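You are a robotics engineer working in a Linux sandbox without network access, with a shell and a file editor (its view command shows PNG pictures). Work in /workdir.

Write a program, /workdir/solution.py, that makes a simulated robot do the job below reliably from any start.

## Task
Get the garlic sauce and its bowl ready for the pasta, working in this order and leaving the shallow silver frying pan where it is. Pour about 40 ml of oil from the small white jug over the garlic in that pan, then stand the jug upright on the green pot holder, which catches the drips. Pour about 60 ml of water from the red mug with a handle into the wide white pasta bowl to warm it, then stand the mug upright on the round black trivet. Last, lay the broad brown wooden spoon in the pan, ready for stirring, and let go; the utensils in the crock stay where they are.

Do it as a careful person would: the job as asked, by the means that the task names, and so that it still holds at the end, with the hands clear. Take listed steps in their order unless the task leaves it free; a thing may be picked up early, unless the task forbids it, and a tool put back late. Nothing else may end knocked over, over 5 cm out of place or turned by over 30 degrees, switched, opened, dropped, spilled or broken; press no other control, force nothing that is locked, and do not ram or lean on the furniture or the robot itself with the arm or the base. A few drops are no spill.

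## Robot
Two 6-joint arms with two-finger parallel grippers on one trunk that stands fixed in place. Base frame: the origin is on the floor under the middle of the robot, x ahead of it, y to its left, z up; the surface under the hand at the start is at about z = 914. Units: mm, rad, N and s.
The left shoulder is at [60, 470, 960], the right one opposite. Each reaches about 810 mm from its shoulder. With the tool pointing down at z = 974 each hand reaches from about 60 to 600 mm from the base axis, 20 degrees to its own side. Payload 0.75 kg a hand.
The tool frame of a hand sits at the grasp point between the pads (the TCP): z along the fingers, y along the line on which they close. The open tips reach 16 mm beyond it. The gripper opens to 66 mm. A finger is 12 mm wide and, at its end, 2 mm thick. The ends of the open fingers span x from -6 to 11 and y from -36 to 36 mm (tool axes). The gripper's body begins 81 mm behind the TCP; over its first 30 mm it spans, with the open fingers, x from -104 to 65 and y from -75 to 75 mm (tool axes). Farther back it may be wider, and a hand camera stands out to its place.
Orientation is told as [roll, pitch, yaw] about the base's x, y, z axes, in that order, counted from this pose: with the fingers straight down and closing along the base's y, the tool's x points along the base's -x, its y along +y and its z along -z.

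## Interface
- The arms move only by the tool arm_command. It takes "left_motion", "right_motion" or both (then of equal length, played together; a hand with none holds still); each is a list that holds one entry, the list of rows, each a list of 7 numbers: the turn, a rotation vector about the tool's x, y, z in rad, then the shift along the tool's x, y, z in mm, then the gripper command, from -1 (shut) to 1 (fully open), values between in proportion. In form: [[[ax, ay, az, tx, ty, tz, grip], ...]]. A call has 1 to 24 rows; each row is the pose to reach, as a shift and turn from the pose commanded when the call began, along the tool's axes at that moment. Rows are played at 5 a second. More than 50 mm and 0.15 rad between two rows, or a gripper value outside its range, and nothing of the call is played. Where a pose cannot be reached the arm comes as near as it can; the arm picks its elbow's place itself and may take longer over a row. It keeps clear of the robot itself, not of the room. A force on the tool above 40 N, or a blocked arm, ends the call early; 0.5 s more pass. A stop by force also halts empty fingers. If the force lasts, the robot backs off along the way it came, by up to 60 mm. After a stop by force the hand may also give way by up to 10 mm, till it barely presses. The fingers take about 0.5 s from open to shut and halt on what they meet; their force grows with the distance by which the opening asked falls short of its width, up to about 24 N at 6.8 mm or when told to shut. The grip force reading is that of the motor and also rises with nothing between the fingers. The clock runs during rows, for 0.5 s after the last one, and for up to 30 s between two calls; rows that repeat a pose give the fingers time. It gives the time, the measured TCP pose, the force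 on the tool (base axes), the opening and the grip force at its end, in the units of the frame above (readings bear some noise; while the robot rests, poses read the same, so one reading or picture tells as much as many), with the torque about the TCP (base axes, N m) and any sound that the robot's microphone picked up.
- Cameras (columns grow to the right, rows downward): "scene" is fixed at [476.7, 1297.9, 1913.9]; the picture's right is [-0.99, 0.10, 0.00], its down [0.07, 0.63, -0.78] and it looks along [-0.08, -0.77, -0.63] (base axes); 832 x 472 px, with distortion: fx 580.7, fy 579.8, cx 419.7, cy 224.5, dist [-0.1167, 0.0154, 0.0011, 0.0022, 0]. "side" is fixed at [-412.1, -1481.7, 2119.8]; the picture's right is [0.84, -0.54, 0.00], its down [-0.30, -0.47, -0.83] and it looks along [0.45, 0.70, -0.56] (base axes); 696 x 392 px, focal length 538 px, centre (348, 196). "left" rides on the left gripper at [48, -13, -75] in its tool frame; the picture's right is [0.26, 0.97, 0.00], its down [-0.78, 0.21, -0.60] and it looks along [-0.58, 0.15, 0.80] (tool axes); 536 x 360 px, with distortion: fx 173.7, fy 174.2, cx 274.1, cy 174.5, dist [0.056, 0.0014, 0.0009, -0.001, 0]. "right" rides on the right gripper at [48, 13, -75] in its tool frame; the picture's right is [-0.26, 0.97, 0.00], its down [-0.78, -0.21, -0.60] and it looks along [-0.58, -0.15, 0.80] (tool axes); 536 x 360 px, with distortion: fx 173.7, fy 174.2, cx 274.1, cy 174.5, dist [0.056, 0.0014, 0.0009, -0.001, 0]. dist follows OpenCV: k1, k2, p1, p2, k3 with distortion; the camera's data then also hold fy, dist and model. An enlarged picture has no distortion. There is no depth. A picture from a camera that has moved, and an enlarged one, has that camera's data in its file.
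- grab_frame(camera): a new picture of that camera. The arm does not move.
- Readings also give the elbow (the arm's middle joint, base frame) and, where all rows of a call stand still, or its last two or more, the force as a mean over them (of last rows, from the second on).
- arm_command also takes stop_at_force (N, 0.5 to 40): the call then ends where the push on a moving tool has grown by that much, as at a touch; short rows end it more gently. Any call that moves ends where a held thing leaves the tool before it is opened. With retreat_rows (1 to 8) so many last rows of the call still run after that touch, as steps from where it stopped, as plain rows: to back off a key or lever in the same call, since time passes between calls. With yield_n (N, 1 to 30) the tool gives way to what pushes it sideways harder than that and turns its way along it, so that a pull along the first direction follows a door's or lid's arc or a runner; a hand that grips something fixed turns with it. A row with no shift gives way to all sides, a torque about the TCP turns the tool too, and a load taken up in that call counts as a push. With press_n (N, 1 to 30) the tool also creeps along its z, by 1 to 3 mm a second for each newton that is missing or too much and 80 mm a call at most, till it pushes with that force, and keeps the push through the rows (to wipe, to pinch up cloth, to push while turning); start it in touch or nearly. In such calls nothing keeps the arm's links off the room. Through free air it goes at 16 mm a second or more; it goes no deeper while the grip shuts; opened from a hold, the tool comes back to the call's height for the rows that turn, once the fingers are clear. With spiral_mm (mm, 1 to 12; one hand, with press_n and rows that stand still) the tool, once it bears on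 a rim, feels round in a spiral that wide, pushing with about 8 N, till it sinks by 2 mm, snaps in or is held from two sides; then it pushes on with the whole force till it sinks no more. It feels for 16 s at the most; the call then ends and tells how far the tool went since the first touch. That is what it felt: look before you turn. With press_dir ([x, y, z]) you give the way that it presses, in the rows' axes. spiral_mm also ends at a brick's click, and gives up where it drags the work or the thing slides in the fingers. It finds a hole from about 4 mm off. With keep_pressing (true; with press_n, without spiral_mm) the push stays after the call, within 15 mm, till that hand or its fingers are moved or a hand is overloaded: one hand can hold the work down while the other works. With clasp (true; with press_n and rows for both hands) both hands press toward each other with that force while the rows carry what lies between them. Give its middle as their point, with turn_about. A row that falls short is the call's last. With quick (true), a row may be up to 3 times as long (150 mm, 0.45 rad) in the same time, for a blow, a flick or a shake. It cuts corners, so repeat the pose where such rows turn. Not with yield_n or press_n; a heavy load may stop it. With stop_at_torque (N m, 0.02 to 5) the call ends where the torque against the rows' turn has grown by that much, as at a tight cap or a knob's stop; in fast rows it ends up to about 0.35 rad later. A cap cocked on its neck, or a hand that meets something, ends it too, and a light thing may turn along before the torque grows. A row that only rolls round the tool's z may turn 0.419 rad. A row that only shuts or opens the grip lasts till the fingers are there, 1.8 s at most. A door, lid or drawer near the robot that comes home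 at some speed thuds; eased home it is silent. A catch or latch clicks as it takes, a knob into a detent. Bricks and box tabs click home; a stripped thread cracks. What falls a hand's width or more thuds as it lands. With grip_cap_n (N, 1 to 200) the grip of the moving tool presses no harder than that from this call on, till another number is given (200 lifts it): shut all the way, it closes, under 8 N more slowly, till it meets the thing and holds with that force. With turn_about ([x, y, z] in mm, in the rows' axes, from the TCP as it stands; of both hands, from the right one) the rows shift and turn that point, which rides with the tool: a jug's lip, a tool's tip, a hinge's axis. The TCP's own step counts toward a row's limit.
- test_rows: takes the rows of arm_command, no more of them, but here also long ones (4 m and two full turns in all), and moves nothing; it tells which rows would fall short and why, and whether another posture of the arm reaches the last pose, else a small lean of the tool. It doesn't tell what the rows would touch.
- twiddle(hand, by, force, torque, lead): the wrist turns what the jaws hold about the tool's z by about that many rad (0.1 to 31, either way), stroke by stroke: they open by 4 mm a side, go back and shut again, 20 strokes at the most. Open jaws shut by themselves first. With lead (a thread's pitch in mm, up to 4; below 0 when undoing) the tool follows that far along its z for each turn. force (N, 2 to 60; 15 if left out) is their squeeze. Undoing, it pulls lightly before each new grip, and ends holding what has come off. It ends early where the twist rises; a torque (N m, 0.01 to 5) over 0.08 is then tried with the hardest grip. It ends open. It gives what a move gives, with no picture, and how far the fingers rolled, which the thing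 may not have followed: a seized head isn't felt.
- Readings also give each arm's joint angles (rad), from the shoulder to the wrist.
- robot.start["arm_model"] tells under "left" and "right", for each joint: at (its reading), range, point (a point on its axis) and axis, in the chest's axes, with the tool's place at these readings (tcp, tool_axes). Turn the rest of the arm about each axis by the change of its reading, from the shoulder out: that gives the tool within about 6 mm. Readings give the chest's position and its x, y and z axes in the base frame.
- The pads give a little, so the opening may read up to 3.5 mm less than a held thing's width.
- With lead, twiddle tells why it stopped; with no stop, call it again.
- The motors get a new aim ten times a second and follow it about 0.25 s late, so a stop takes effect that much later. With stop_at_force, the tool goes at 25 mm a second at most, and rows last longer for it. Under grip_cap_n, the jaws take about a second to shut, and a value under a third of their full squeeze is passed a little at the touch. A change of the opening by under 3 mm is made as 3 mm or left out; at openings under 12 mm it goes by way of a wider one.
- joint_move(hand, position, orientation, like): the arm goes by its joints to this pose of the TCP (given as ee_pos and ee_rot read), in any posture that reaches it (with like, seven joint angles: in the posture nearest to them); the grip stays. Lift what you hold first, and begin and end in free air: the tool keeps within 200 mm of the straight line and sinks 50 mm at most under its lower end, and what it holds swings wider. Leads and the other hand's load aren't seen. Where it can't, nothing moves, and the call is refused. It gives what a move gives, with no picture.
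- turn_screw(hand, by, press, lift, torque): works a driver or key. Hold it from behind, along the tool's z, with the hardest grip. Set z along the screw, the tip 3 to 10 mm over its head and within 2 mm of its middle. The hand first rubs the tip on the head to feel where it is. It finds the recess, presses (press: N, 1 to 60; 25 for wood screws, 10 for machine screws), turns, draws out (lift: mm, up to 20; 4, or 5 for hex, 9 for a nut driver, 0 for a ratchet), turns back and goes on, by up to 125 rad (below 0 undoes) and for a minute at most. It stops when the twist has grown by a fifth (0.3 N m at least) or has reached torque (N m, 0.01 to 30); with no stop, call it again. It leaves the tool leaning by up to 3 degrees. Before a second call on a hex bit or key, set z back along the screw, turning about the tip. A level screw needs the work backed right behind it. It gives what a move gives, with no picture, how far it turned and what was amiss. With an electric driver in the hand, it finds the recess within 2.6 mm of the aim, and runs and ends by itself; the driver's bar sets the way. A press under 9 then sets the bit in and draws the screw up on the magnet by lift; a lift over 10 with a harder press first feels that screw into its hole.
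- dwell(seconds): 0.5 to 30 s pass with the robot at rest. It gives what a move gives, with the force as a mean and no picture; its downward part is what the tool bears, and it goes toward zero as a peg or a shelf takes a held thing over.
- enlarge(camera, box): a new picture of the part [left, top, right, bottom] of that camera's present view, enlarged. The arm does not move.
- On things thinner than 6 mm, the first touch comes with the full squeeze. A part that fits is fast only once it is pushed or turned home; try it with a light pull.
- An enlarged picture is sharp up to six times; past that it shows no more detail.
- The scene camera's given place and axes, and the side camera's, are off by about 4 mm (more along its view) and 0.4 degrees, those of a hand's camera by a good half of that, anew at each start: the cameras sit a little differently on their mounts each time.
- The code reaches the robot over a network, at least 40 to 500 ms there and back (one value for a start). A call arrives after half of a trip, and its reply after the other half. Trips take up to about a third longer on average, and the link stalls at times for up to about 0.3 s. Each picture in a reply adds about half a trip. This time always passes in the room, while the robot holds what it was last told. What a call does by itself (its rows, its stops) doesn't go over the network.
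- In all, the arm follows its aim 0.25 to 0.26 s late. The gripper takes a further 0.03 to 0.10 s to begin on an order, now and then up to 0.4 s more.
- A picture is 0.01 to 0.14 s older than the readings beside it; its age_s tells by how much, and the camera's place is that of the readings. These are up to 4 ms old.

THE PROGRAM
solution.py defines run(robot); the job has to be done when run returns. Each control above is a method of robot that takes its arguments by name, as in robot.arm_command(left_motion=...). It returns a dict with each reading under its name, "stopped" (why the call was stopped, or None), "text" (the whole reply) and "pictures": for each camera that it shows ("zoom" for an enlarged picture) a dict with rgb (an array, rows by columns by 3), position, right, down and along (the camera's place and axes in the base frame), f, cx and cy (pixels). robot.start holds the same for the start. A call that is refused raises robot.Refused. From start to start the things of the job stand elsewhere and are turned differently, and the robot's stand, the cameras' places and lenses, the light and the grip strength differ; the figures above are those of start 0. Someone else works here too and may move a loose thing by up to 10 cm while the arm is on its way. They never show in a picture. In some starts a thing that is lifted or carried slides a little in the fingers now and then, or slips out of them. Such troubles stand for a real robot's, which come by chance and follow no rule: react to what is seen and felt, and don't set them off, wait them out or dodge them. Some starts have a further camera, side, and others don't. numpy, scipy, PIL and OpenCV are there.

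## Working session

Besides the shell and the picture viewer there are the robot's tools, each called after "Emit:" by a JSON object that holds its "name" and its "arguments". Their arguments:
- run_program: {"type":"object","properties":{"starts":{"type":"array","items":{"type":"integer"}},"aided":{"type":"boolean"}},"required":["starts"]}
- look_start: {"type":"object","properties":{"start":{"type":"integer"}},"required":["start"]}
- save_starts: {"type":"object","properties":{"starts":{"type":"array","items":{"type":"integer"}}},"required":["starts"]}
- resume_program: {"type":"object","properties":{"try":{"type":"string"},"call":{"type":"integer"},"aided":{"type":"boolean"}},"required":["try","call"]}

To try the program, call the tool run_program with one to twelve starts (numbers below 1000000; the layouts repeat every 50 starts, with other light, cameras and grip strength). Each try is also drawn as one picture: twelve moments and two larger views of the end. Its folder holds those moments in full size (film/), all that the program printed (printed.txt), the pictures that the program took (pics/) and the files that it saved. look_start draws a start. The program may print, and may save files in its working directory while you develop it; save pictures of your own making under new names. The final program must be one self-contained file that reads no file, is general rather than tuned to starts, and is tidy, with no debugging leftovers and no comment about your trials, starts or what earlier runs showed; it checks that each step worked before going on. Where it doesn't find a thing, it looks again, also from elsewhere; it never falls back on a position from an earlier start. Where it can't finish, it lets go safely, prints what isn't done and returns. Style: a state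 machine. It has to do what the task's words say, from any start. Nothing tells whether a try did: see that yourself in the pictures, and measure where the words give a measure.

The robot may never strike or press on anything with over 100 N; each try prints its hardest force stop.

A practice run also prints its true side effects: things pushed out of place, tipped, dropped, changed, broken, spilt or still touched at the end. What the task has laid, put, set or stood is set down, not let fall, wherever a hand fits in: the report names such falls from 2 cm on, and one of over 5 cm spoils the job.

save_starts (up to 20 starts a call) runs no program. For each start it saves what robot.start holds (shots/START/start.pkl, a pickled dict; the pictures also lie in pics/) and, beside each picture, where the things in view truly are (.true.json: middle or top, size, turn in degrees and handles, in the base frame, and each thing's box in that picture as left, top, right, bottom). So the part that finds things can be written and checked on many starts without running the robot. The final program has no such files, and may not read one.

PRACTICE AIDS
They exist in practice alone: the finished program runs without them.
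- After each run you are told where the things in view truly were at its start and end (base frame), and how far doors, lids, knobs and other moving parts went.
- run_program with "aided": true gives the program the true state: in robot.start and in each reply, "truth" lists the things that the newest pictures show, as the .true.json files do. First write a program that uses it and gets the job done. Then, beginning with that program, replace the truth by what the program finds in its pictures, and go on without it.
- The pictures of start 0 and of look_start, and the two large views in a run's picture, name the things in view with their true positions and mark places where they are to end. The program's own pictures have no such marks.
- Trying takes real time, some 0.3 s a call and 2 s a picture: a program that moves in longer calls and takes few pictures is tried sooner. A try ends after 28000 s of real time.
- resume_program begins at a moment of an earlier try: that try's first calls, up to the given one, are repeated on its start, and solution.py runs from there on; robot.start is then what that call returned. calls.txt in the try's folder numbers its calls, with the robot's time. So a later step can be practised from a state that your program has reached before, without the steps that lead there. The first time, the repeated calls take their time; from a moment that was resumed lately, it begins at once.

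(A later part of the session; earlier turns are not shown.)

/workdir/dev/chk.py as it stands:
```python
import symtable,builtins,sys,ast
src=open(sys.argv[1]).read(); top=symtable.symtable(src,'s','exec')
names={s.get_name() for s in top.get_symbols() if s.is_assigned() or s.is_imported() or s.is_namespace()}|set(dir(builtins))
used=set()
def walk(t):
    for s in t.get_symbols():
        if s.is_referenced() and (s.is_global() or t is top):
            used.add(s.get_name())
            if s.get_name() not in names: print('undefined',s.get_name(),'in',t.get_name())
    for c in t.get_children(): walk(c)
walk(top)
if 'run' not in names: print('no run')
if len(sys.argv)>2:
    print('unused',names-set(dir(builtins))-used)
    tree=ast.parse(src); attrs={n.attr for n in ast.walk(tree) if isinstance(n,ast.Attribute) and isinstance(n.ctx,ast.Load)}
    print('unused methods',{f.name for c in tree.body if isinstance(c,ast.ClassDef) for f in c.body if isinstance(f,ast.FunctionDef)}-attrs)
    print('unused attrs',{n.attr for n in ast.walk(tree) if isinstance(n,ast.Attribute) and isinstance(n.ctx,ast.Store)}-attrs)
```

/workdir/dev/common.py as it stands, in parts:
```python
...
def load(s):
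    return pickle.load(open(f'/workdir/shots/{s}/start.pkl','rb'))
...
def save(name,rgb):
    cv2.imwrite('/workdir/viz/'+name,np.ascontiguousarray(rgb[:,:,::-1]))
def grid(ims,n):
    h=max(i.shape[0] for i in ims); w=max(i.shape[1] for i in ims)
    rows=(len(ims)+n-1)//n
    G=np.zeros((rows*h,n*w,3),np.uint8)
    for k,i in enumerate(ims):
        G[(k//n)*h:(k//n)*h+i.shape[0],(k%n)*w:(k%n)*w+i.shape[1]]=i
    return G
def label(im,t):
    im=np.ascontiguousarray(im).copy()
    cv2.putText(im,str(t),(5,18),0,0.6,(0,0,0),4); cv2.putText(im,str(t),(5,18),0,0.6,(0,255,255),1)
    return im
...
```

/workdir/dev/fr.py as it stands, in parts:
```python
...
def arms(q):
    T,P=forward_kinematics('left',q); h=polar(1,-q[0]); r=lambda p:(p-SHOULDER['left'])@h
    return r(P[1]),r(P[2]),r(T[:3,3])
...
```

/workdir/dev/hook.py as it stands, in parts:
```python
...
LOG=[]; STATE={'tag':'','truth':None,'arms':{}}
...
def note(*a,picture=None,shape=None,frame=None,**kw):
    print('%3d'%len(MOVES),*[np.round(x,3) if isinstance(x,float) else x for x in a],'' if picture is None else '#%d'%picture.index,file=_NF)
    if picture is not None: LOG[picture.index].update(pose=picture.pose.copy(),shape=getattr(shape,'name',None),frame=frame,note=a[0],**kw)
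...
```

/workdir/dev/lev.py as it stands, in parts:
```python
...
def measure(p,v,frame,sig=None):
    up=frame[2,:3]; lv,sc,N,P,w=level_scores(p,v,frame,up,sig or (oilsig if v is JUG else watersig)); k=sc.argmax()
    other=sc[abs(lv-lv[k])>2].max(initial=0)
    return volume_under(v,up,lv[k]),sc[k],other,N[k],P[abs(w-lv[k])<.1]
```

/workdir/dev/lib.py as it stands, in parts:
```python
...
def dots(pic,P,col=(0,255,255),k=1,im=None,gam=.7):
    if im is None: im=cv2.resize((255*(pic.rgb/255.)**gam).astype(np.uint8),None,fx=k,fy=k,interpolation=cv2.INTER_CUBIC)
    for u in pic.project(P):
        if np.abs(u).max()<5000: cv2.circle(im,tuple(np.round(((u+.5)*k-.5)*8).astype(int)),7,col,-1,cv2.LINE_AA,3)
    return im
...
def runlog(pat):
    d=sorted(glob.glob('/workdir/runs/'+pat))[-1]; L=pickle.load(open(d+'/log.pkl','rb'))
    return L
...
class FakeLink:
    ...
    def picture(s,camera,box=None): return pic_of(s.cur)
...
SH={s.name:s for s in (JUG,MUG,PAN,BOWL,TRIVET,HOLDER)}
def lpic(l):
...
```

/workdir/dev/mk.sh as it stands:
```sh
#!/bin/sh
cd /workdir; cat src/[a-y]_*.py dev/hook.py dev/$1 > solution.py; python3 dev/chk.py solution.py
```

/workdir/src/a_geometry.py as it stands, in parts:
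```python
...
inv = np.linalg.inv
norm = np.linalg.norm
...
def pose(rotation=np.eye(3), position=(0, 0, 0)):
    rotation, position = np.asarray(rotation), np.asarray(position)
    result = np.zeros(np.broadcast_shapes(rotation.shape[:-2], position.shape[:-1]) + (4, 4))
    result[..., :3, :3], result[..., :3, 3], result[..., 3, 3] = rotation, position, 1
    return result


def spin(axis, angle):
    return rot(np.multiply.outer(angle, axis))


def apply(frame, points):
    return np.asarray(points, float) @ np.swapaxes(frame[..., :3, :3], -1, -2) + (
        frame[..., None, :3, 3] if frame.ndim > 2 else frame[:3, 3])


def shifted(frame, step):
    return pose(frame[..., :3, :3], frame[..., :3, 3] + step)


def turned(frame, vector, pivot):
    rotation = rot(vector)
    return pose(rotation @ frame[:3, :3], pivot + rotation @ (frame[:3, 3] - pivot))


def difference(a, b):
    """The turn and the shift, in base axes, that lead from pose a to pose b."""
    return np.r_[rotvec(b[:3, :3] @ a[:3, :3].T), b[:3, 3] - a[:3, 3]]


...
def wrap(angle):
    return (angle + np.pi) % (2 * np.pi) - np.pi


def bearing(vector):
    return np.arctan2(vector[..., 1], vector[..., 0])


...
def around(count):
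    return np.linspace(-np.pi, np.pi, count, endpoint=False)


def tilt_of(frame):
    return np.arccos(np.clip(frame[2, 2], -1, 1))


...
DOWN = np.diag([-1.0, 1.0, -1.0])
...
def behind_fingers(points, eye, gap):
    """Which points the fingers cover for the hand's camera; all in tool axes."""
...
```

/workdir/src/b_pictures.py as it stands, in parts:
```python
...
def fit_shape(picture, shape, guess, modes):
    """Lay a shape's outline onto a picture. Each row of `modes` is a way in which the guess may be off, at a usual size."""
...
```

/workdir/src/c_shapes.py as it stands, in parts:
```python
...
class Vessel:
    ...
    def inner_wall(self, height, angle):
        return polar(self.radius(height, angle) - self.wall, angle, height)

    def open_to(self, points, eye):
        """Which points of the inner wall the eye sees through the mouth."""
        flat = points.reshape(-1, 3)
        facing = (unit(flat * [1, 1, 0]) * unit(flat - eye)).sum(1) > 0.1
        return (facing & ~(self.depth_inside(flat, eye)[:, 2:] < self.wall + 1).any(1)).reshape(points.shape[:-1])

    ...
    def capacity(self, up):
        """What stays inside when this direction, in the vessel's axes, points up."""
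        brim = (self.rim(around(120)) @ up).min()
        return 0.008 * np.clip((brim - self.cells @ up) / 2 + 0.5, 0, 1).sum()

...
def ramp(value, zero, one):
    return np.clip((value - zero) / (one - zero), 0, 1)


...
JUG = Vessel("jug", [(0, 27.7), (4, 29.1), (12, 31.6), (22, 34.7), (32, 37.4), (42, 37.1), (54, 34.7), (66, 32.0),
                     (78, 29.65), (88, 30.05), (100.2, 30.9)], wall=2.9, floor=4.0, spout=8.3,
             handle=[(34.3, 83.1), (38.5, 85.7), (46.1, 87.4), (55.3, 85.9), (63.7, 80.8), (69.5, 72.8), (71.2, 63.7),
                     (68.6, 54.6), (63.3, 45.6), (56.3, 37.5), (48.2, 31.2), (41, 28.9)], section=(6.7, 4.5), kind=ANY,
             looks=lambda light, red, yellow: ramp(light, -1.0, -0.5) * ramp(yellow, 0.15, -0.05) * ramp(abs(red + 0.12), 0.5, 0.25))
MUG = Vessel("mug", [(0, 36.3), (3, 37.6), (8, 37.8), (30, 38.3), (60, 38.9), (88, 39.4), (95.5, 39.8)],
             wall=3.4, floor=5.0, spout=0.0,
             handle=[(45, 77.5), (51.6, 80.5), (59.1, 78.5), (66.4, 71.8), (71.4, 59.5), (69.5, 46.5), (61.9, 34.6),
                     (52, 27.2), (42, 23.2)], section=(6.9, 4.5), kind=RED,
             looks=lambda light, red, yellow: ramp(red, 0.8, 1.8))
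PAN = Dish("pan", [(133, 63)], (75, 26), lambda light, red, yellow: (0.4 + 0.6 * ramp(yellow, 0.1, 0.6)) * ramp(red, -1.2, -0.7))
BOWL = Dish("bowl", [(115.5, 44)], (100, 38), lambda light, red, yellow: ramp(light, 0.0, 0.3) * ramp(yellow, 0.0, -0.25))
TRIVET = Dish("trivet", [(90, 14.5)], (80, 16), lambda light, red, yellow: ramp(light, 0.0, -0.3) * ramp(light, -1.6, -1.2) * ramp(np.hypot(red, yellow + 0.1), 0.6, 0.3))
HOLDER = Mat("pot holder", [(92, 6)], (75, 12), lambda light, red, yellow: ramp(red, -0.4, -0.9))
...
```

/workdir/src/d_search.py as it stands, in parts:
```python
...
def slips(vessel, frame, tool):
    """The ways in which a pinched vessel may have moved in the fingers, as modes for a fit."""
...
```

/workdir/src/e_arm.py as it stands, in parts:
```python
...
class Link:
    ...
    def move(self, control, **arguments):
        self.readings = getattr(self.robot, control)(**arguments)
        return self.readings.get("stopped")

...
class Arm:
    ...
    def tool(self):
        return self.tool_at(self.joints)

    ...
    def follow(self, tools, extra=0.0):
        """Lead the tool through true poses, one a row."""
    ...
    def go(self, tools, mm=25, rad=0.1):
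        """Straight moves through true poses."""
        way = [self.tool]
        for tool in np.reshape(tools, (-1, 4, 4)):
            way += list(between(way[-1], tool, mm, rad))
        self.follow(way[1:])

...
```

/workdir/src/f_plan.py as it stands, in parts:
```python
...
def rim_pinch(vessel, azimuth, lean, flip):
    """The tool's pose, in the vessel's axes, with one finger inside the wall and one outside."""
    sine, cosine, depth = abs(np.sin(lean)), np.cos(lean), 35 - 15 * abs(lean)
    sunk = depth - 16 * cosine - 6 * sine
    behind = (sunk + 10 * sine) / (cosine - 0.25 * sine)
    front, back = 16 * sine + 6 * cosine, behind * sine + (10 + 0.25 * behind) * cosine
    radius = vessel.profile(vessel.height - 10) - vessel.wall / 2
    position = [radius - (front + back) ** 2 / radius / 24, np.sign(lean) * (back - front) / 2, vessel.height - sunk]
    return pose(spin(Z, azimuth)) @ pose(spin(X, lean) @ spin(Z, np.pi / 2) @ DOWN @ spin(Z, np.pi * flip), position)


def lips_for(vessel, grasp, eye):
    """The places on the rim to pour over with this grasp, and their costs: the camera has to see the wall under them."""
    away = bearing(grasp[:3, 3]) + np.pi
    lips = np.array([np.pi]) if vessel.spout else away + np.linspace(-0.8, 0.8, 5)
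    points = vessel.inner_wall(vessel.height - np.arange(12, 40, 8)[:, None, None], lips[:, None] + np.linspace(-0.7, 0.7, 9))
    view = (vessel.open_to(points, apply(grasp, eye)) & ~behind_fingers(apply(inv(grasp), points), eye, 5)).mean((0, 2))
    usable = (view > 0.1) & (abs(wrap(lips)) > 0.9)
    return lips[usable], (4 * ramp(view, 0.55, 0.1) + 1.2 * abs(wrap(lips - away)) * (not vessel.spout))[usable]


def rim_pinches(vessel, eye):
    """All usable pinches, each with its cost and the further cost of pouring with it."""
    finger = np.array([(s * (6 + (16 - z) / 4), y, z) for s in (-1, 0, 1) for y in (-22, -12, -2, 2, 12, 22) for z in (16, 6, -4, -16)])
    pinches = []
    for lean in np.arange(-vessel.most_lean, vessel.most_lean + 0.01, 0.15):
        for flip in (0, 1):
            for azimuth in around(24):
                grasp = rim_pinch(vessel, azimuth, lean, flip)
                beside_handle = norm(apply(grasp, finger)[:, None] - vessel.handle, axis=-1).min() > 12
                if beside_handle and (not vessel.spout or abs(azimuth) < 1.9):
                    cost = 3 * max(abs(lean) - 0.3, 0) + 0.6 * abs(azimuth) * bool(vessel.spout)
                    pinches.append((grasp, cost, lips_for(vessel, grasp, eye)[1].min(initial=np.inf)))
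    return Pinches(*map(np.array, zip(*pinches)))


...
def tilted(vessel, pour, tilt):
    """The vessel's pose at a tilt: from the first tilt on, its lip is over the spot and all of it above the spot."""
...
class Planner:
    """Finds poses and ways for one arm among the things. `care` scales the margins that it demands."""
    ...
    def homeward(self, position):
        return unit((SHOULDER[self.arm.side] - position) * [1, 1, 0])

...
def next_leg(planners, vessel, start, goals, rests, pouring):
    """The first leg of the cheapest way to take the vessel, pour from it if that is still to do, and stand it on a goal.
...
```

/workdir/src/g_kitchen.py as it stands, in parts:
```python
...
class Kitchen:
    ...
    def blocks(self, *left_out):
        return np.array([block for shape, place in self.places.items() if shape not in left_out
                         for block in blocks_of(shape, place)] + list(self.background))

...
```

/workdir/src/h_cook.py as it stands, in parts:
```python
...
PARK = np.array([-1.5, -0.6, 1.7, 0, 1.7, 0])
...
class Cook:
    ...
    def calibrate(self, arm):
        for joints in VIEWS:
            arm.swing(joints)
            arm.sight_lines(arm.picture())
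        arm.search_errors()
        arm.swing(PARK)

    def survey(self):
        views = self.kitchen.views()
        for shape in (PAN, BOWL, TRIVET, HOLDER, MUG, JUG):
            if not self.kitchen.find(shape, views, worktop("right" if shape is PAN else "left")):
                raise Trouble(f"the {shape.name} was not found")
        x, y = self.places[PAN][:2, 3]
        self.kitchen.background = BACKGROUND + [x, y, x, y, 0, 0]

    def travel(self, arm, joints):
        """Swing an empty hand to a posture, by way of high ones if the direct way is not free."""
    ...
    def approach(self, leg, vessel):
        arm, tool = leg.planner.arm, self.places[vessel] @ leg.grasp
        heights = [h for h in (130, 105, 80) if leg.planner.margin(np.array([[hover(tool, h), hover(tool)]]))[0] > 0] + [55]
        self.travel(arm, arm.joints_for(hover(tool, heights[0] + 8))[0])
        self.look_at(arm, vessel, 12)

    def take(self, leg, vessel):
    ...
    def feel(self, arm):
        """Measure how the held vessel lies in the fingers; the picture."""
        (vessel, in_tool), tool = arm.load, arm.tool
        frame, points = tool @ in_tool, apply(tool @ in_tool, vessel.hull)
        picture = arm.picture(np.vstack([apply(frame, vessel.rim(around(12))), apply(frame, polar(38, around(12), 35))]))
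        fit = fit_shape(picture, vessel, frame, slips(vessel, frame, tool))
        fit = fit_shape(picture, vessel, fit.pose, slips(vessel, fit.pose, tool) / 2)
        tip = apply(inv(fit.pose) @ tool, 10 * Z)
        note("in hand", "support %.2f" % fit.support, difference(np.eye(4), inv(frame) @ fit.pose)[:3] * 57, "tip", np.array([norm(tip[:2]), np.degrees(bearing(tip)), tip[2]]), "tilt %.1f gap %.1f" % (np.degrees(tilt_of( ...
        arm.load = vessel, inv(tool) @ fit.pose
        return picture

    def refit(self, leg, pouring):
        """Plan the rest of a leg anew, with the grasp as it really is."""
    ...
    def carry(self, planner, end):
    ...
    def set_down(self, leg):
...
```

```bash
cd /workdir; export OMP_NUM_THREADS=1; python3 - <<'E'
p='src/f_plan.py'; s=open(p).read()
a=s.index("def lips_for("); b=s.index("def rim_pinches(")
s=s[:a]+'''def lips_for(vessel, grasp, eye):
    """The places on the rim to pour over with this grasp, and their costs.

    They lie across from the pinch, or the weight would twist the vessel in the fingers, and in view of the hand's camera.
    """
    away = bearing(grasp[:3, 3]) + np.pi
    lips = np.pi + np.linspace(-0.5, 0.5, 7) if vessel.spout else away + np.linspace(-0.25, 0.25, 3)
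    points = vessel.inner_wall(np.arange(25, 65, 10)[:, None, None], lips[:, None] + np.linspace(-1.5, 1.5, 13))
    view = (vessel.open_to(points, apply(grasp, eye)) & ~behind_fingers(apply(inv(grasp), points), eye, 5)).mean((0, 2))
    twist = abs(wrap(lips - away))
    usable = (view > 0.1) & (abs(wrap(lips)) > 0.9) & (twist < 0.7)
    return lips[usable], (4 * ramp(view, 0.4, 0.1) + 3 * twist)[usable]


'''+s[b:]
open(p,'w').write(s)
p='src/d_search.py'; s=open(p).read()
s+='''def fit_in_hand(picture, vessel, guess, tool):
    """Fit a pinched vessel, which may have swung far round the line between the pads."""
    fits = []
    for swing in (0, 0.17, -0.17, 0.35, -0.35, 0.55, -0.55):
        start = turned(guess, swing * tool[:3, 1], apply(tool, 7 * Z))
        fits.append(fit_shape(picture, vessel, start, slips(vessel, start, tool)))
        if fits[-1].support > 0.42:
            break
    best = max(fits, key=lambda fit: fit.support - 0.1 * norm(difference(guess, fit.pose)[:3])).pose
    return fit_shape(picture, vessel, best, slips(vessel, best, tool) / 2)


'''
open(p,'w').write(s)
E
cat > dev/t23.py <<'E'
from lib import *
eye=np.array([48,-13,-75.])
def view(v,g,lip):
    P=v.inner_wall(np.arange(25,65,10)[:,None],lip+np.linspace(-1.5,1.5,13)); return (v.open_to(P,apply(g,eye))&~behind_fingers(apply(inv(g),P),eye,5)).mean()
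for v in (JUG,MUG):
  for flip in (0,1):
    print(v.name,flip,*['%.2f:%.2f,%.2f'%(lean,view(v,rim_pinch(v,.9,lean,flip),np.pi+.5),view(v,rim_pinch(v,-.9,lean,flip),np.pi-.5)) for lean in np.arange(-.45,.46,.15)])
L=runlog('027_start9'); p=lpic(L[19]); q=lpic(L[16]); t=time.time()
f=fit_in_hand(p,JUG,p.tool@inv(q.tool)@L[16]['frame'],p.tool); print(f.support,np.degrees(tilt_of(f.pose)),np.degrees(bearing(f.pose[:3,0])),time.time()-t,[(t.get('tilt'),t['yaw']) for t in L[19]['truth'] if t['name']=='milk jug'])
E
python3 dev/t23.py; (python3 dev/t6.py `seq 0 19` > /tmp/o0.txt &  python3 dev/t6.py `seq 20 39` > /tmp/o1.txt; wait); cat /tmp/o0.txt /tmp/o1.txt | grep jug | awk '{k=$0; sub(/^ *[0-9]+/,"",k); sub(/[0-9.]+s$/,"",k); if(!(k in c)){o[n++]=k}; c[k]=c[k]" "$1} END{for(i=0;i<n;i++) print o[i],":",c[o[i]]}'; cat /tmp/o0.txt /tmp/o1.txt | grep mug | awk '$5>4 || /none/'
```

```text
jug 0 -0.45:0.15,0.19 -0.30:0.15,0.19 -0.15:0.15,0.15 -0.00:0.10,0.08 0.15:0.19,0.19 0.30:0.08,0.08 0.45:0.00,0.00
jug 1 -0.45:0.04,0.04 -0.30:0.17,0.23 -0.15:0.35,0.33 -0.00:0.31,0.35 0.15:0.17,0.15 0.30:0.17,0.15 0.45:0.15,0.15
mug 0 -0.45:0.31,0.40 -0.30:0.38,0.38 -0.15:0.31,0.33 -0.00:0.27,0.25 0.15:0.37,0.33 0.30:0.33,0.29 0.45:0.15,0.13
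mug 1 -0.45:0.23,0.38 -0.30:0.38,0.56 -0.15:0.48,0.52 -0.00:0.54,0.54 0.15:0.42,0.42 0.30:0.46,0.44 0.45:0.56,0.38
0.4663219133807369 30.96912243309094 -0.8324219079925655 0.5046367645263672 [(34, 1.0)]
 jug  left cost 11.1 az  -65 lean 0.45 sight 5.7 lip -144 head   60 aside 48 rise 50 pull 140 off 0   :  0
 jug  left cost 6.2 az   51 lean 0.15 sight 2.4 lip  158 head  156 aside 48 rise 20 pull 210 off 0   :  1 10 17 35
 jug none  :  2
 jug  left cost 7.5 az   51 lean 0.15 sight 2.4 lip  158 head  156 aside 68 rise 20 pull 210 off 0   :  3
 jug  left cost 6.2 az   51 lean 0.15 sight 2.4 lip  158 head  168 aside 48 rise 20 pull 210 off 0   :  4 8 11 13 22 37
 jug  left cost 8.7 az  -51 lean 0.15 sight 3.9 lip -158 head   96 aside 68 rise 20 pull 210 off 0   :  5
 jug  left cost 8.5 az  -51 lean 0.15 sight 3.9 lip -158 head   96 aside 68 rise 20 pull 210 off 0   :  6 28
 jug  left cost 7.0 az   51 lean 0.15 sight 2.4 lip  158 head  156 aside 68 rise 20 pull 210 off 0   :  7 27 32
 jug  left cost 6.0 az  -54 lean 0.15 sight 2.3 lip -155 head  156 aside 48 rise 20 pull 210 off 0   :  9 31
 jug  left cost 8.4 az  -51 lean 0.15 sight 3.9 lip -158 head   96 aside 68 rise 20 pull 210 off 0   :  12
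 jug  left cost 7.8 az   51 lean 0.15 sight 2.4 lip  158 head  156 aside 68 rise 20 pull 210 off 0   :  14
 jug  left cost 7.7 az   51 lean 0.15 sight 2.4 lip  158 head  156 aside 68 rise 20 pull 210 off 0   :  15
 jug  left cost 14.3 az  -54 lean 0.30 sight 4.4 off 0   :  16
 jug  left cost 8.8 az   51 lean 0.30 sight 4.2 lip  158 head  168 aside 68 rise 20 pull 210 off 0   :  16 33
 jug  left cost 8.6 az  -51 lean 0.15 sight 3.9 lip -158 head   96 aside 68 rise 20 pull 210 off 0   :  18
 jug  left cost 8.1 az   51 lean 0.15 sight 2.4 lip  158 head  156 aside 68 rise 20 pull 210 off 0   :  19 36
 jug  left cost 6.5 az  -54 lean 0.15 sight 2.3 lip -155 head  156 aside 68 rise 20 pull 210 off 0   :  20
 jug  left cost 6.9 az   51 lean 0.15 sight 2.4 lip  158 head  168 aside 68 rise 20 pull 210 off 0   :  21 34
 jug  left cost 7.2 az   51 lean 0.15 sight 2.4 lip  158 head  156 aside 68 rise 20 pull 210 off 0   :  23
 jug right cost 14.5 az   55 lean 0.45 sight 4.4 lip  154 head -120 aside  0 rise 20 pull 210 off 182   :  24
 jug  left cost 1.1 az  -50 lean 0.45 sight 9.0 off 0   :  24
 jug right cost 13.9 az  -50 lean 0.45 sight 3.9 lip -159 head  120 aside  0 rise 50 pull   0 off 240   :  25
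 jug  left cost 0.9 az   51 lean 0.30 sight 4.2 off 0   :  25
 jug  left cost 9.1 az   51 lean 0.30 sight 4.2 lip  158 head  168 aside 68 rise 20 pull 210 off 0   :  26
 jug  left cost 7.4 az   51 lean 0.15 sight 2.4 lip  158 head  156 aside 68 rise 20 pull 210 off 0   :  29
 jug  left cost 24.4 az   70 lean 0.45 sight 9.0 off 240   :  30
 jug right cost 16.7 az   50 lean 0.45 sight 3.9 lip  159 head  -72 aside  0 rise 80 pull  70 off 240   :  30
 jug  left cost 1.9 az  -55 lean 0.45 sight 4.2 off 0   :  30
 jug  left cost 8.3 az   51 lean 0.15 sight 2.4 lip  158 head  156 aside 68 rise 20 pull 210 off 0   :  38
 jug  left cost 9.7 az   66 lean 0.30 sight 5.0 lip  143 head  168 aside 68 rise 20 pull 210 off 0   :  39
2 mug none 1.4s
24 mug  left cost 13.0 az -138 lean 0.75 sight 9.0 off 319  2.7s
24 mug  left cost 7.6 az   81 lean 0.60 sight 1.5 lip -166 head  -60 aside  0 rise 20 pull  70 off 35  3.3s
30 mug none 1.4s
34 mug  left cost 9.4 az -108 lean 0.90 sight 9.0 off 355  6.3s
39 mug  left cost 5.3 az  -63 lean 0.75 sight 1.5 lip  166 head   72 aside  0 rise 20 pull   0 off 0  0.5s
```

```bash
cd /workdir; export OMP_NUM_THREADS=1; python3 - <<'E'
p='src/f_plan.py'; s=open(p).read()
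s=s.replace("""    return pose(spin(Z, azimuth)) @ pose(spin(X, lean) @ spin(Z, np.pi / 2) @ DOWN @ spin(Z, np.pi * flip), position)""",
"""    tool = pose(spin(X, lean) @ spin(Z, np.pi / 2) @ DOWN @ spin(Z, np.pi * flip), position)
    slant = (vessel.profile(vessel.height) - vessel.profile(vessel.height - depth - 5)) / depth
    return pose(spin(Z, azimuth)) @ turned(tool, min(1.5 * slant, 0) * Y, apply(tool, 7 * Z))""")
open(p,'w').write(s)
p='src/h_cook.py'; s=open(p).read()
a=s.index("        frame, points = tool @ in_tool"); b=s.index("        tip = apply(inv(fit.pose)")
s=s[:a]+"""        frame, picture = tool @ in_tool, arm.picture()
        fit = fit_in_hand(picture, vessel, frame, tool)
"""+s[b:]
open(p,'w').write(s)
E
cat > dev/e13.py <<'E'
def gauge(c,a,v,pour,t0,ts):
    for t in ts:
        a.follow(tilted(v,pour,np.r_[np.linspace(t0,t,int(abs(t-t0)/.07)+2)[1:],t,t,t])@inv(a.load[1])); t0=t
        c.feel(a); f=a.tool@a.load[1]
        p=a.picture(apply(f,np.vstack([v.inner_wall(h,around(12)) for h in (20,70)]))); note('gauge',t,picture=p,shape=v,frame=f)
    return t0
def run2(robot):
    c=Cook(robot); c.arms['right'].swing(PARK); a=c.arms['left']; c.calibrate(a)
    c.survey(); P=c.places
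    for v,tg,goal in ((JUG,PAN,HOLDER),(MUG,BOWL,TRIVET)):
        STATE['tag']=v.name
        pl=Planner(a,c.kitchen.blocks(v)); g=P[goal][:3,3]; spots=np.array([[*(g+d*pl.homeward(g)+goal.top*Z),d/15] for d in (0,18,35)]); pouring=(tg,P[tg],(0.92,1.38))
        cost,leg=next_leg([pl],v,P[v],spots,[],pouring); note(v.name,cost,'az',np.degrees(bearing(leg.grasp[:3,3])),'lean',np.arccos(-leg.grasp[2,2]),'head',np.degrees(leg.pour.heading),leg.pour.rise,leg.pour.pull)
        c.approach(leg,v); c.take(leg,v)
        a.go(shifted(a.tool,20*Z),mm=5); c.feel(a); leg=c.refit(leg,pouring); pour=leg.pour
        c.carry(pl,tilted(v,pour,0.)); t0=gauge(c,a,v,pour,0,(0,.3,.6))
        for deg in ((66,73) if v is JUG else (67,75)):
            t=np.radians(deg); a.follow(tilted(v,pour,np.linspace(t0,.92,7))@inv(a.load[1])); c.feel(a)
            a.follow(tilted(v,pour,np.r_[np.linspace(.92,t,9),[t]*5])@inv(a.load[1])); c.link.move('dwell',seconds=4); c.feel(a); f=a.tool@a.load[1]; note('TILT',deg,np.degrees(tilt_of(f)),v.capacity(f[2,:3])); LOG[-1]['peak']=1
            t0=gauge(c,a,v,pour,t,(.6,.3,0))
        leg=c.refit(leg,None); c.set_down(leg)
    c.travel(a,PARK)
E
dev/mk.sh e13.py; python3 - <<'E'
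import sys; sys.path.insert(0,'/workdir/dev')
from lib import *
for l in (0,.15,.3,.45): print(np.degrees(np.arcsin(rim_pinch(JUG,0,l,0)[0,2])),np.degrees(np.arcsin(rim_pinch(MUG,0,l,0)[0,2])))
E
python3 dev/t6.py 1 9 8 14 5
```

```text
5.89334381927858 0.0
4.8808496357041555 0.0
3.7094068795348996 0.0
2.436412715997113 0.0
 1 jug  left cost 6.5 az   51 lean 0.17 sight 2.6 lip  158 head  156 aside 48 rise 20 pull 210 off 0  1.0s
 1 mug  left cost 1.3 az  -97 lean 0.30 sight 0.0 lip -180 head  -72 aside  0 rise 20 pull   0 off 0  1.4s
 9 jug  left cost 6.1 az  -51 lean 0.17 sight 3.4 lip -158 head   96 aside  0 rise 20 pull 210 off 0  0.7s
 9 mug  left cost 1.3 az   98 lean 0.30 sight 0.0 lip -180 head -108 aside  0 rise 20 pull   0 off 0  1.0s
 8 jug  left cost 6.5 az   51 lean 0.17 sight 2.6 lip  158 head  156 aside 48 rise 20 pull 210 off 0  0.7s
 8 mug  left cost 2.7 az   39 lean 0.60 sight 0.2 lip -180 head   84 aside  0 rise 20 pull  70 off 0  1.9s
14 jug  left cost 7.0 az   51 lean 0.17 sight 2.6 lip  158 head  156 aside 68 rise 20 pull 210 off 0  0.7s
14 mug  left cost 2.3 az   67 lean 0.45 sight 0.2 lip -180 head  -60 aside  0 rise 20 pull   0 off 0  1.0s
 5 jug  left cost 8.5 az  -51 lean 0.17 sight 3.4 lip -158 head   96 aside 68 rise 20 pull 210 off 0  0.6s
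 5 mug  left cost 1.8 az  -82 lean 0.45 sight 0.0 lip -180 head   84 aside  0 rise 20 pull   0 off 0  0.9s
```

Emit:
{"name": "run_program", "arguments": {"starts": [9,14], "aided": true}}

```text
start 9: the program ran to its end; ended at 144 s after 93 calls; force stops 0; side effects: none; picture: runs/028_start9/film.png
truly, at the start (base frame, mm): milk jug middle [353.0, 206.0, 964.0], turned -22.0 degrees; frying pan middle [379.0, -142.0, 978.0], turned -118.0 degrees; pot holder middle [360.0, 380.0, 920.0], turned -90.0 degrees; mug middle [554.0, 222.0, 961.0], turned -3.0 degrees; pasta bowl middle [367.0, 651.0, 936.0], turned 163.0 degrees; trivet middle [560.0, 380.0, 923.0], turned -90.0 degrees; wooden spoon middle [538.0, -444.0, 943.0], turned -90.0 degrees; burner grate middle [422.0, -488.0, 922.0], turned -90.0 degrees; front right burner knob middle [253.0, -469.0, 838.0], turned to 0.0 degrees (shut 0.0, open 165.0); back right burner knob middle [253.0, -569.0, 838.0], turned to 0.0 degrees (shut 0.0, open 165.0); stock pot lid middle [649.0, -488.0, 1094.0], turned 0.0 degrees; oven knob middle [253.0, -267.0, 838.0], turned to 0.0 degrees (shut 0.0, open 265.0); stock pot middle [649.0, -488.0, 1003.0], turned 0.0 degrees; burner grate middle [646.0, -488.0, 922.0], turned 90.0 degrees; back left burner knob middle [253.0, 35.0, 838.0], turned to 0.0 degrees (shut 0.0, open 165.0); spoon rest middle [661.0, -298.0, 930.0], turned -1.0 degrees
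truly, at the end (base frame, mm): milk jug middle [345.0, 368.0, 974.0], turned -74.0 degrees; frying pan middle [379.0, -142.0, 978.0], turned -118.0 degrees; pot holder middle [362.0, 380.0, 920.0], turned -90.0 degrees; mug middle [516.0, 259.0, 961.0], turned -5.0 degrees; pasta bowl middle [367.0, 651.0, 936.0], turned 163.0 degrees; trivet middle [560.0, 380.0, 923.0], turned -90.0 degrees; wooden spoon middle [538.0, -444.0, 943.0], turned -90.0 degrees; garlic dish middle [670.0, 200.0, 937.0], turned -90.0 degrees; salt shaker middle [720.0, 325.0, 958.0], turned -90.0 degrees; pepper mill middle [770.0, 200.0, 1004.0], turned -90.0 degrees; fettuccine nest middle [703.0, 475.0, 937.0], turned 10.0 degrees; top drawer middle [552.0, 421.0, 785.0], slid to 0.0 (shut 0.0, open 575.0); cast iron griddle middle [649.0, 2.0, 1027.0], turned 120.0 degrees; burner grate middle [422.0, -50.0, 922.0], turned -90.0 degrees; fettuccine nest middle [773.0, 434.0, 937.0], turned -90.0 degrees; blue plate middle [750.0, 475.0, 922.0], turned -90.0 degrees
truly, parts that move: front right burner knob turns from 0 (shut) to 165 (open) degrees: 0 at the start, 0 to 0 on the way, 0 at the end; back right burner knob turns from 0 (shut) to 165 (open) degrees: 0 at the start, 0 to 0 on the way, 0 at the end; oven knob turns from 0 (shut) to 265 (open) degrees: 0 at the start, 0 to 0 on the way, 0 at the end; back left burner knob turns from 0 (shut) to 165 (open) degrees: 0 at the start, 0 to 0 on the way, 0 at the end; front left burner knob turns from 0 (shut) to 165 (open) degrees: 0 at the start, 0 to 0 on the way, 0 at the end; top drawer slides from 0 (shut) to 575 (open) mm: 0 at the start, 0 to 0 on the way, 0 at the end; second drawer slides from 0 (shut) to 575 (open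) mm: 0 at the start, 0 to 0 on the way, 0 at the end
Traceback (most recent call last):
  File "solution.py", line 784, in follow
    self.play(forward_kinematics(self.side, np.array(aims))[0])
    ~~~~~~~~~^^^^^^^^^^^^^^^^^^^^^^^^^^^^^^^^^^^^^^^^^^^^^^^^^^
  File "solution.py", line 764, in play
    raise Trouble(f"the {self.side} arm {stopped}")
<run_path>.Trouble: the left arm stopped in row 5 (left hand): the held thing left the tool; the commanded pose is now the measured one

start 14: the program ran to its end; ended at 280 s after 160 calls; force stops 0; side effects: none; picture: runs/028_start14/film.png
truly, at the start (base frame, mm): milk jug middle [400.0, 132.0, 964.0], turned -90.0 degrees; frying pan middle [429.0, -192.0, 978.0], turned -118.0 degrees; pot holder middle [410.0, 330.0, 920.0], turned -90.0 degrees; mug middle [584.0, 159.0, 961.0], turned 7.0 degrees; pasta bowl middle [427.0, 592.0, 936.0], turned -162.0 degrees; trivet middle [610.0, 330.0, 923.0], turned -90.0 degrees; wooden spoon middle [588.0, -494.0, 943.0], turned -90.0 degrees; burner grate middle [472.0, -538.0, 922.0], turned -90.0 degrees; front right burner knob middle [303.0, -519.0, 838.0], turned to 0.0 degrees (shut 0.0, open 165.0); back right burner knob middle [303.0, -619.0, 838.0], turned to 0.0 degrees (shut 0.0, open 165.0); oven knob middle [303.0, -317.0, 838.0], turned to 0.0 degrees (shut 0.0, open 265.0); stock pot lid middle [699.0, -538.0, 1094.0], turned 0.0 degrees; back left burner knob middle [303.0, -15.0, 838.0], turned to 0.0 degrees (shut 0.0, open 165.0); stock pot middle [699.0, -538.0, 1003.0], turned 0.0 degrees
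truly, at the end (base frame, mm): milk jug middle [412.0, 318.0, 975.0], turned -59.0 degrees; frying pan middle [429.0, -192.0, 978.0], turned -118.0 degrees; pot holder middle [410.0, 330.0, 920.0], turned -90.0 degrees; mug middle [629.0, 344.0, 979.0], turned 44.0 degrees; pasta bowl middle [427.0, 592.0, 936.0], turned -162.0 degrees; trivet middle [610.0, 330.0, 923.0], turned -90.0 degrees; wooden spoon middle [588.0, -494.0, 943.0], turned -90.0 degrees; front right burner knob middle [303.0, -519.0, 838.0], turned to 0.0 degrees (shut 0.0, open 165.0)
truly, parts that move: front right burner knob turns from 0 (shut) to 165 (open) degrees: 0 at the start, 0 to 0 on the way, 0 at the end; back right burner knob turns from 0 (shut) to 165 (open) degrees: 0 at the start, 0 to 0 on the way, 0 at the end; oven knob turns from 0 (shut) to 265 (open) degrees: 0 at the start, 0 to 0 on the way, 0 at the end; back left burner knob turns from 0 (shut) to 165 (open) degrees: 0 at the start, 0 to 0 on the way, 0 at the end; front left burner knob turns from 0 (shut) to 165 (open) degrees: 0 at the start, 0 to 0 on the way, 0 at the end; second drawer slides from 0 (shut) to 575 (open) mm: 0 at the start, 0 to 0 on the way, 0 at the end
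```

```bash
cd /workdir; export OMP_NUM_THREADS=1; tail -9 runs/028_start9/notes.txt | cut -c1-150; python3 - <<'E'
import pickle,numpy as np
M=pickle.load(open('/workdir/runs/028_start9/moves.pkl','rb'))
for m in M[-4:]:
    r=m['read']; print(m['control'],r['t'],r['left_ee_pos'],r['left_finger_gap'],r['left_grip_force'],r['stopped'],r.get('sound'))
E
cat > dev/t19.py <<'E'
from lev import *
ims=[]; want=sys.argv[1]
for run in sys.argv[2:]:
  L=runlog(run); print(run)
  for i,l in enumerate(L):
    if l.get('shape')!=want: continue
    v=SH[l['shape']]; f=l['frame']
    if l.get('peak'): print('  PEAK %.1f cap %.1f'%(np.degrees(tilt_of(f)),v.capacity(f[2,:3])),[t.get('tilt') for t in l['truth'] or [] if t['name'].endswith(want)])
    if l['note']!='gauge': continue
    p=lpic(l); V,s,o,N,P=measure(p,v,f)
    print(i,'tilt %.1f'%np.degrees(tilt_of(f)),[t.get('tilt') for t in l['truth'] or [] if t['name'].endswith(want)],'V %.1f score %.2f other %.2f N %.0f'%(V,s,o,N))
    ims.append(label(cv2.resize(dots(p,apply(f,P)[::3],gam=.55),None,fx=.5,fy=.5,interpolation=cv2.INTER_AREA),i))
save('a.png',grid(ims,6))
E
python3 dev/t19.py jug 028_start9 028_start14
```

```text
 43 mug 1.3 az 127.972 lean 0.3 head -96.0 20 [-0. -0.  0.] 
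 44 look mug support 0.49 shift [ -0.16   0.16  -0.17   3.59 -10.33   0.15] #38
 46 look mug support 0.52 shift [-0.18  0.09  0.3   0.28  0.32 -0.16] #39
 46 miss [-0.15  0.34  0.03  0.21 -0.56 -0.55] 
 48 look mug support 0.48 shift [-0.27  0.11  0.   -0.05  0.16 -0.43] #40
 48 miss [-0.29  0.14  0.11  0.38  1.48 -0.94] 
 49 gap 5.3 
 50 in hand support 0.48 [ 2.03  1.21 -0.26] tip [ 38.28 125.29  73.9 ] tilt 2.3 gap 5.3 #41
 50 refit 1 73 2.05 
arm_command 137.5 [515.4, 246.0, 999.6] 32.3 0.1 None None
arm_command 139.9 [515.4, 245.8, 1000.1] 5.3 22.5 None None
arm_command 141.5 [514.5, 244.9, 1018.9] 5.3 22.6 None None
arm_command 144.1 [486.6, 260.4, 1081.2] 0.0 17.1 stopped in row 5 (left hand): the held thing left the tool; the commanded pose is now the measured one None
028_start9
15 tilt 0.6 [0] V 151.5 score 0.22 other 0.21 N 7
17 tilt 16.3 [17] V 187.3 score 0.27 other 0.23 N 6
19 tilt 33.9 [34] V 97.6 score 0.19 other 0.11 N 10
  PEAK 65.8 cap 70.1 [65]
23 tilt 33.2 [33] V 92.6 score 0.43 other 0.30 N 10
25 tilt 16.5 [17] V 98.4 score 0.34 other 0.31 N 8
27 tilt 0.4 [0] V 128.1 score 0.21 other 0.21 N 7
  PEAK 72.7 cap 38.5 [72]
31 tilt 33.2 [33] V 66.5 score 0.29 other 0.29 N 11
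33 tilt 15.9 [17] V 189.9 score 0.26 other 0.22 N 6
35 tilt 0.6 [0] V 129.0 score 0.20 other 0.20 N 7
028_start14
17 tilt 3.5 [4] V 99.7 score 0.55 other 0.46 N 15
19 tilt 16.8 [17] V 103.4 score 0.48 other 0.41 N 17
21 tilt 33.1 [34] V 107.3 score 0.41 other 0.30 N 24
  PEAK 64.7 cap 84.8 [65]
25 tilt 33.9 [34] V 103.5 score 0.35 other 0.35 N 27
27 tilt 17.5 [18] V 99.2 score 0.47 other 0.35 N 17
29 tilt 0.2 [0] V 98.6 score 0.57 other 0.46 N 18
  PEAK 73.0 cap 45.2 [72]
33 tilt 33.8 [34] V 75.9 score 0.41 other 0.19 N 32
35 tilt 16.9 [17] V 74.4 score 0.49 other 0.33 N 26
37 tilt 0.5 [1] V 73.3 score 0.50 other 0.31 N 17
```

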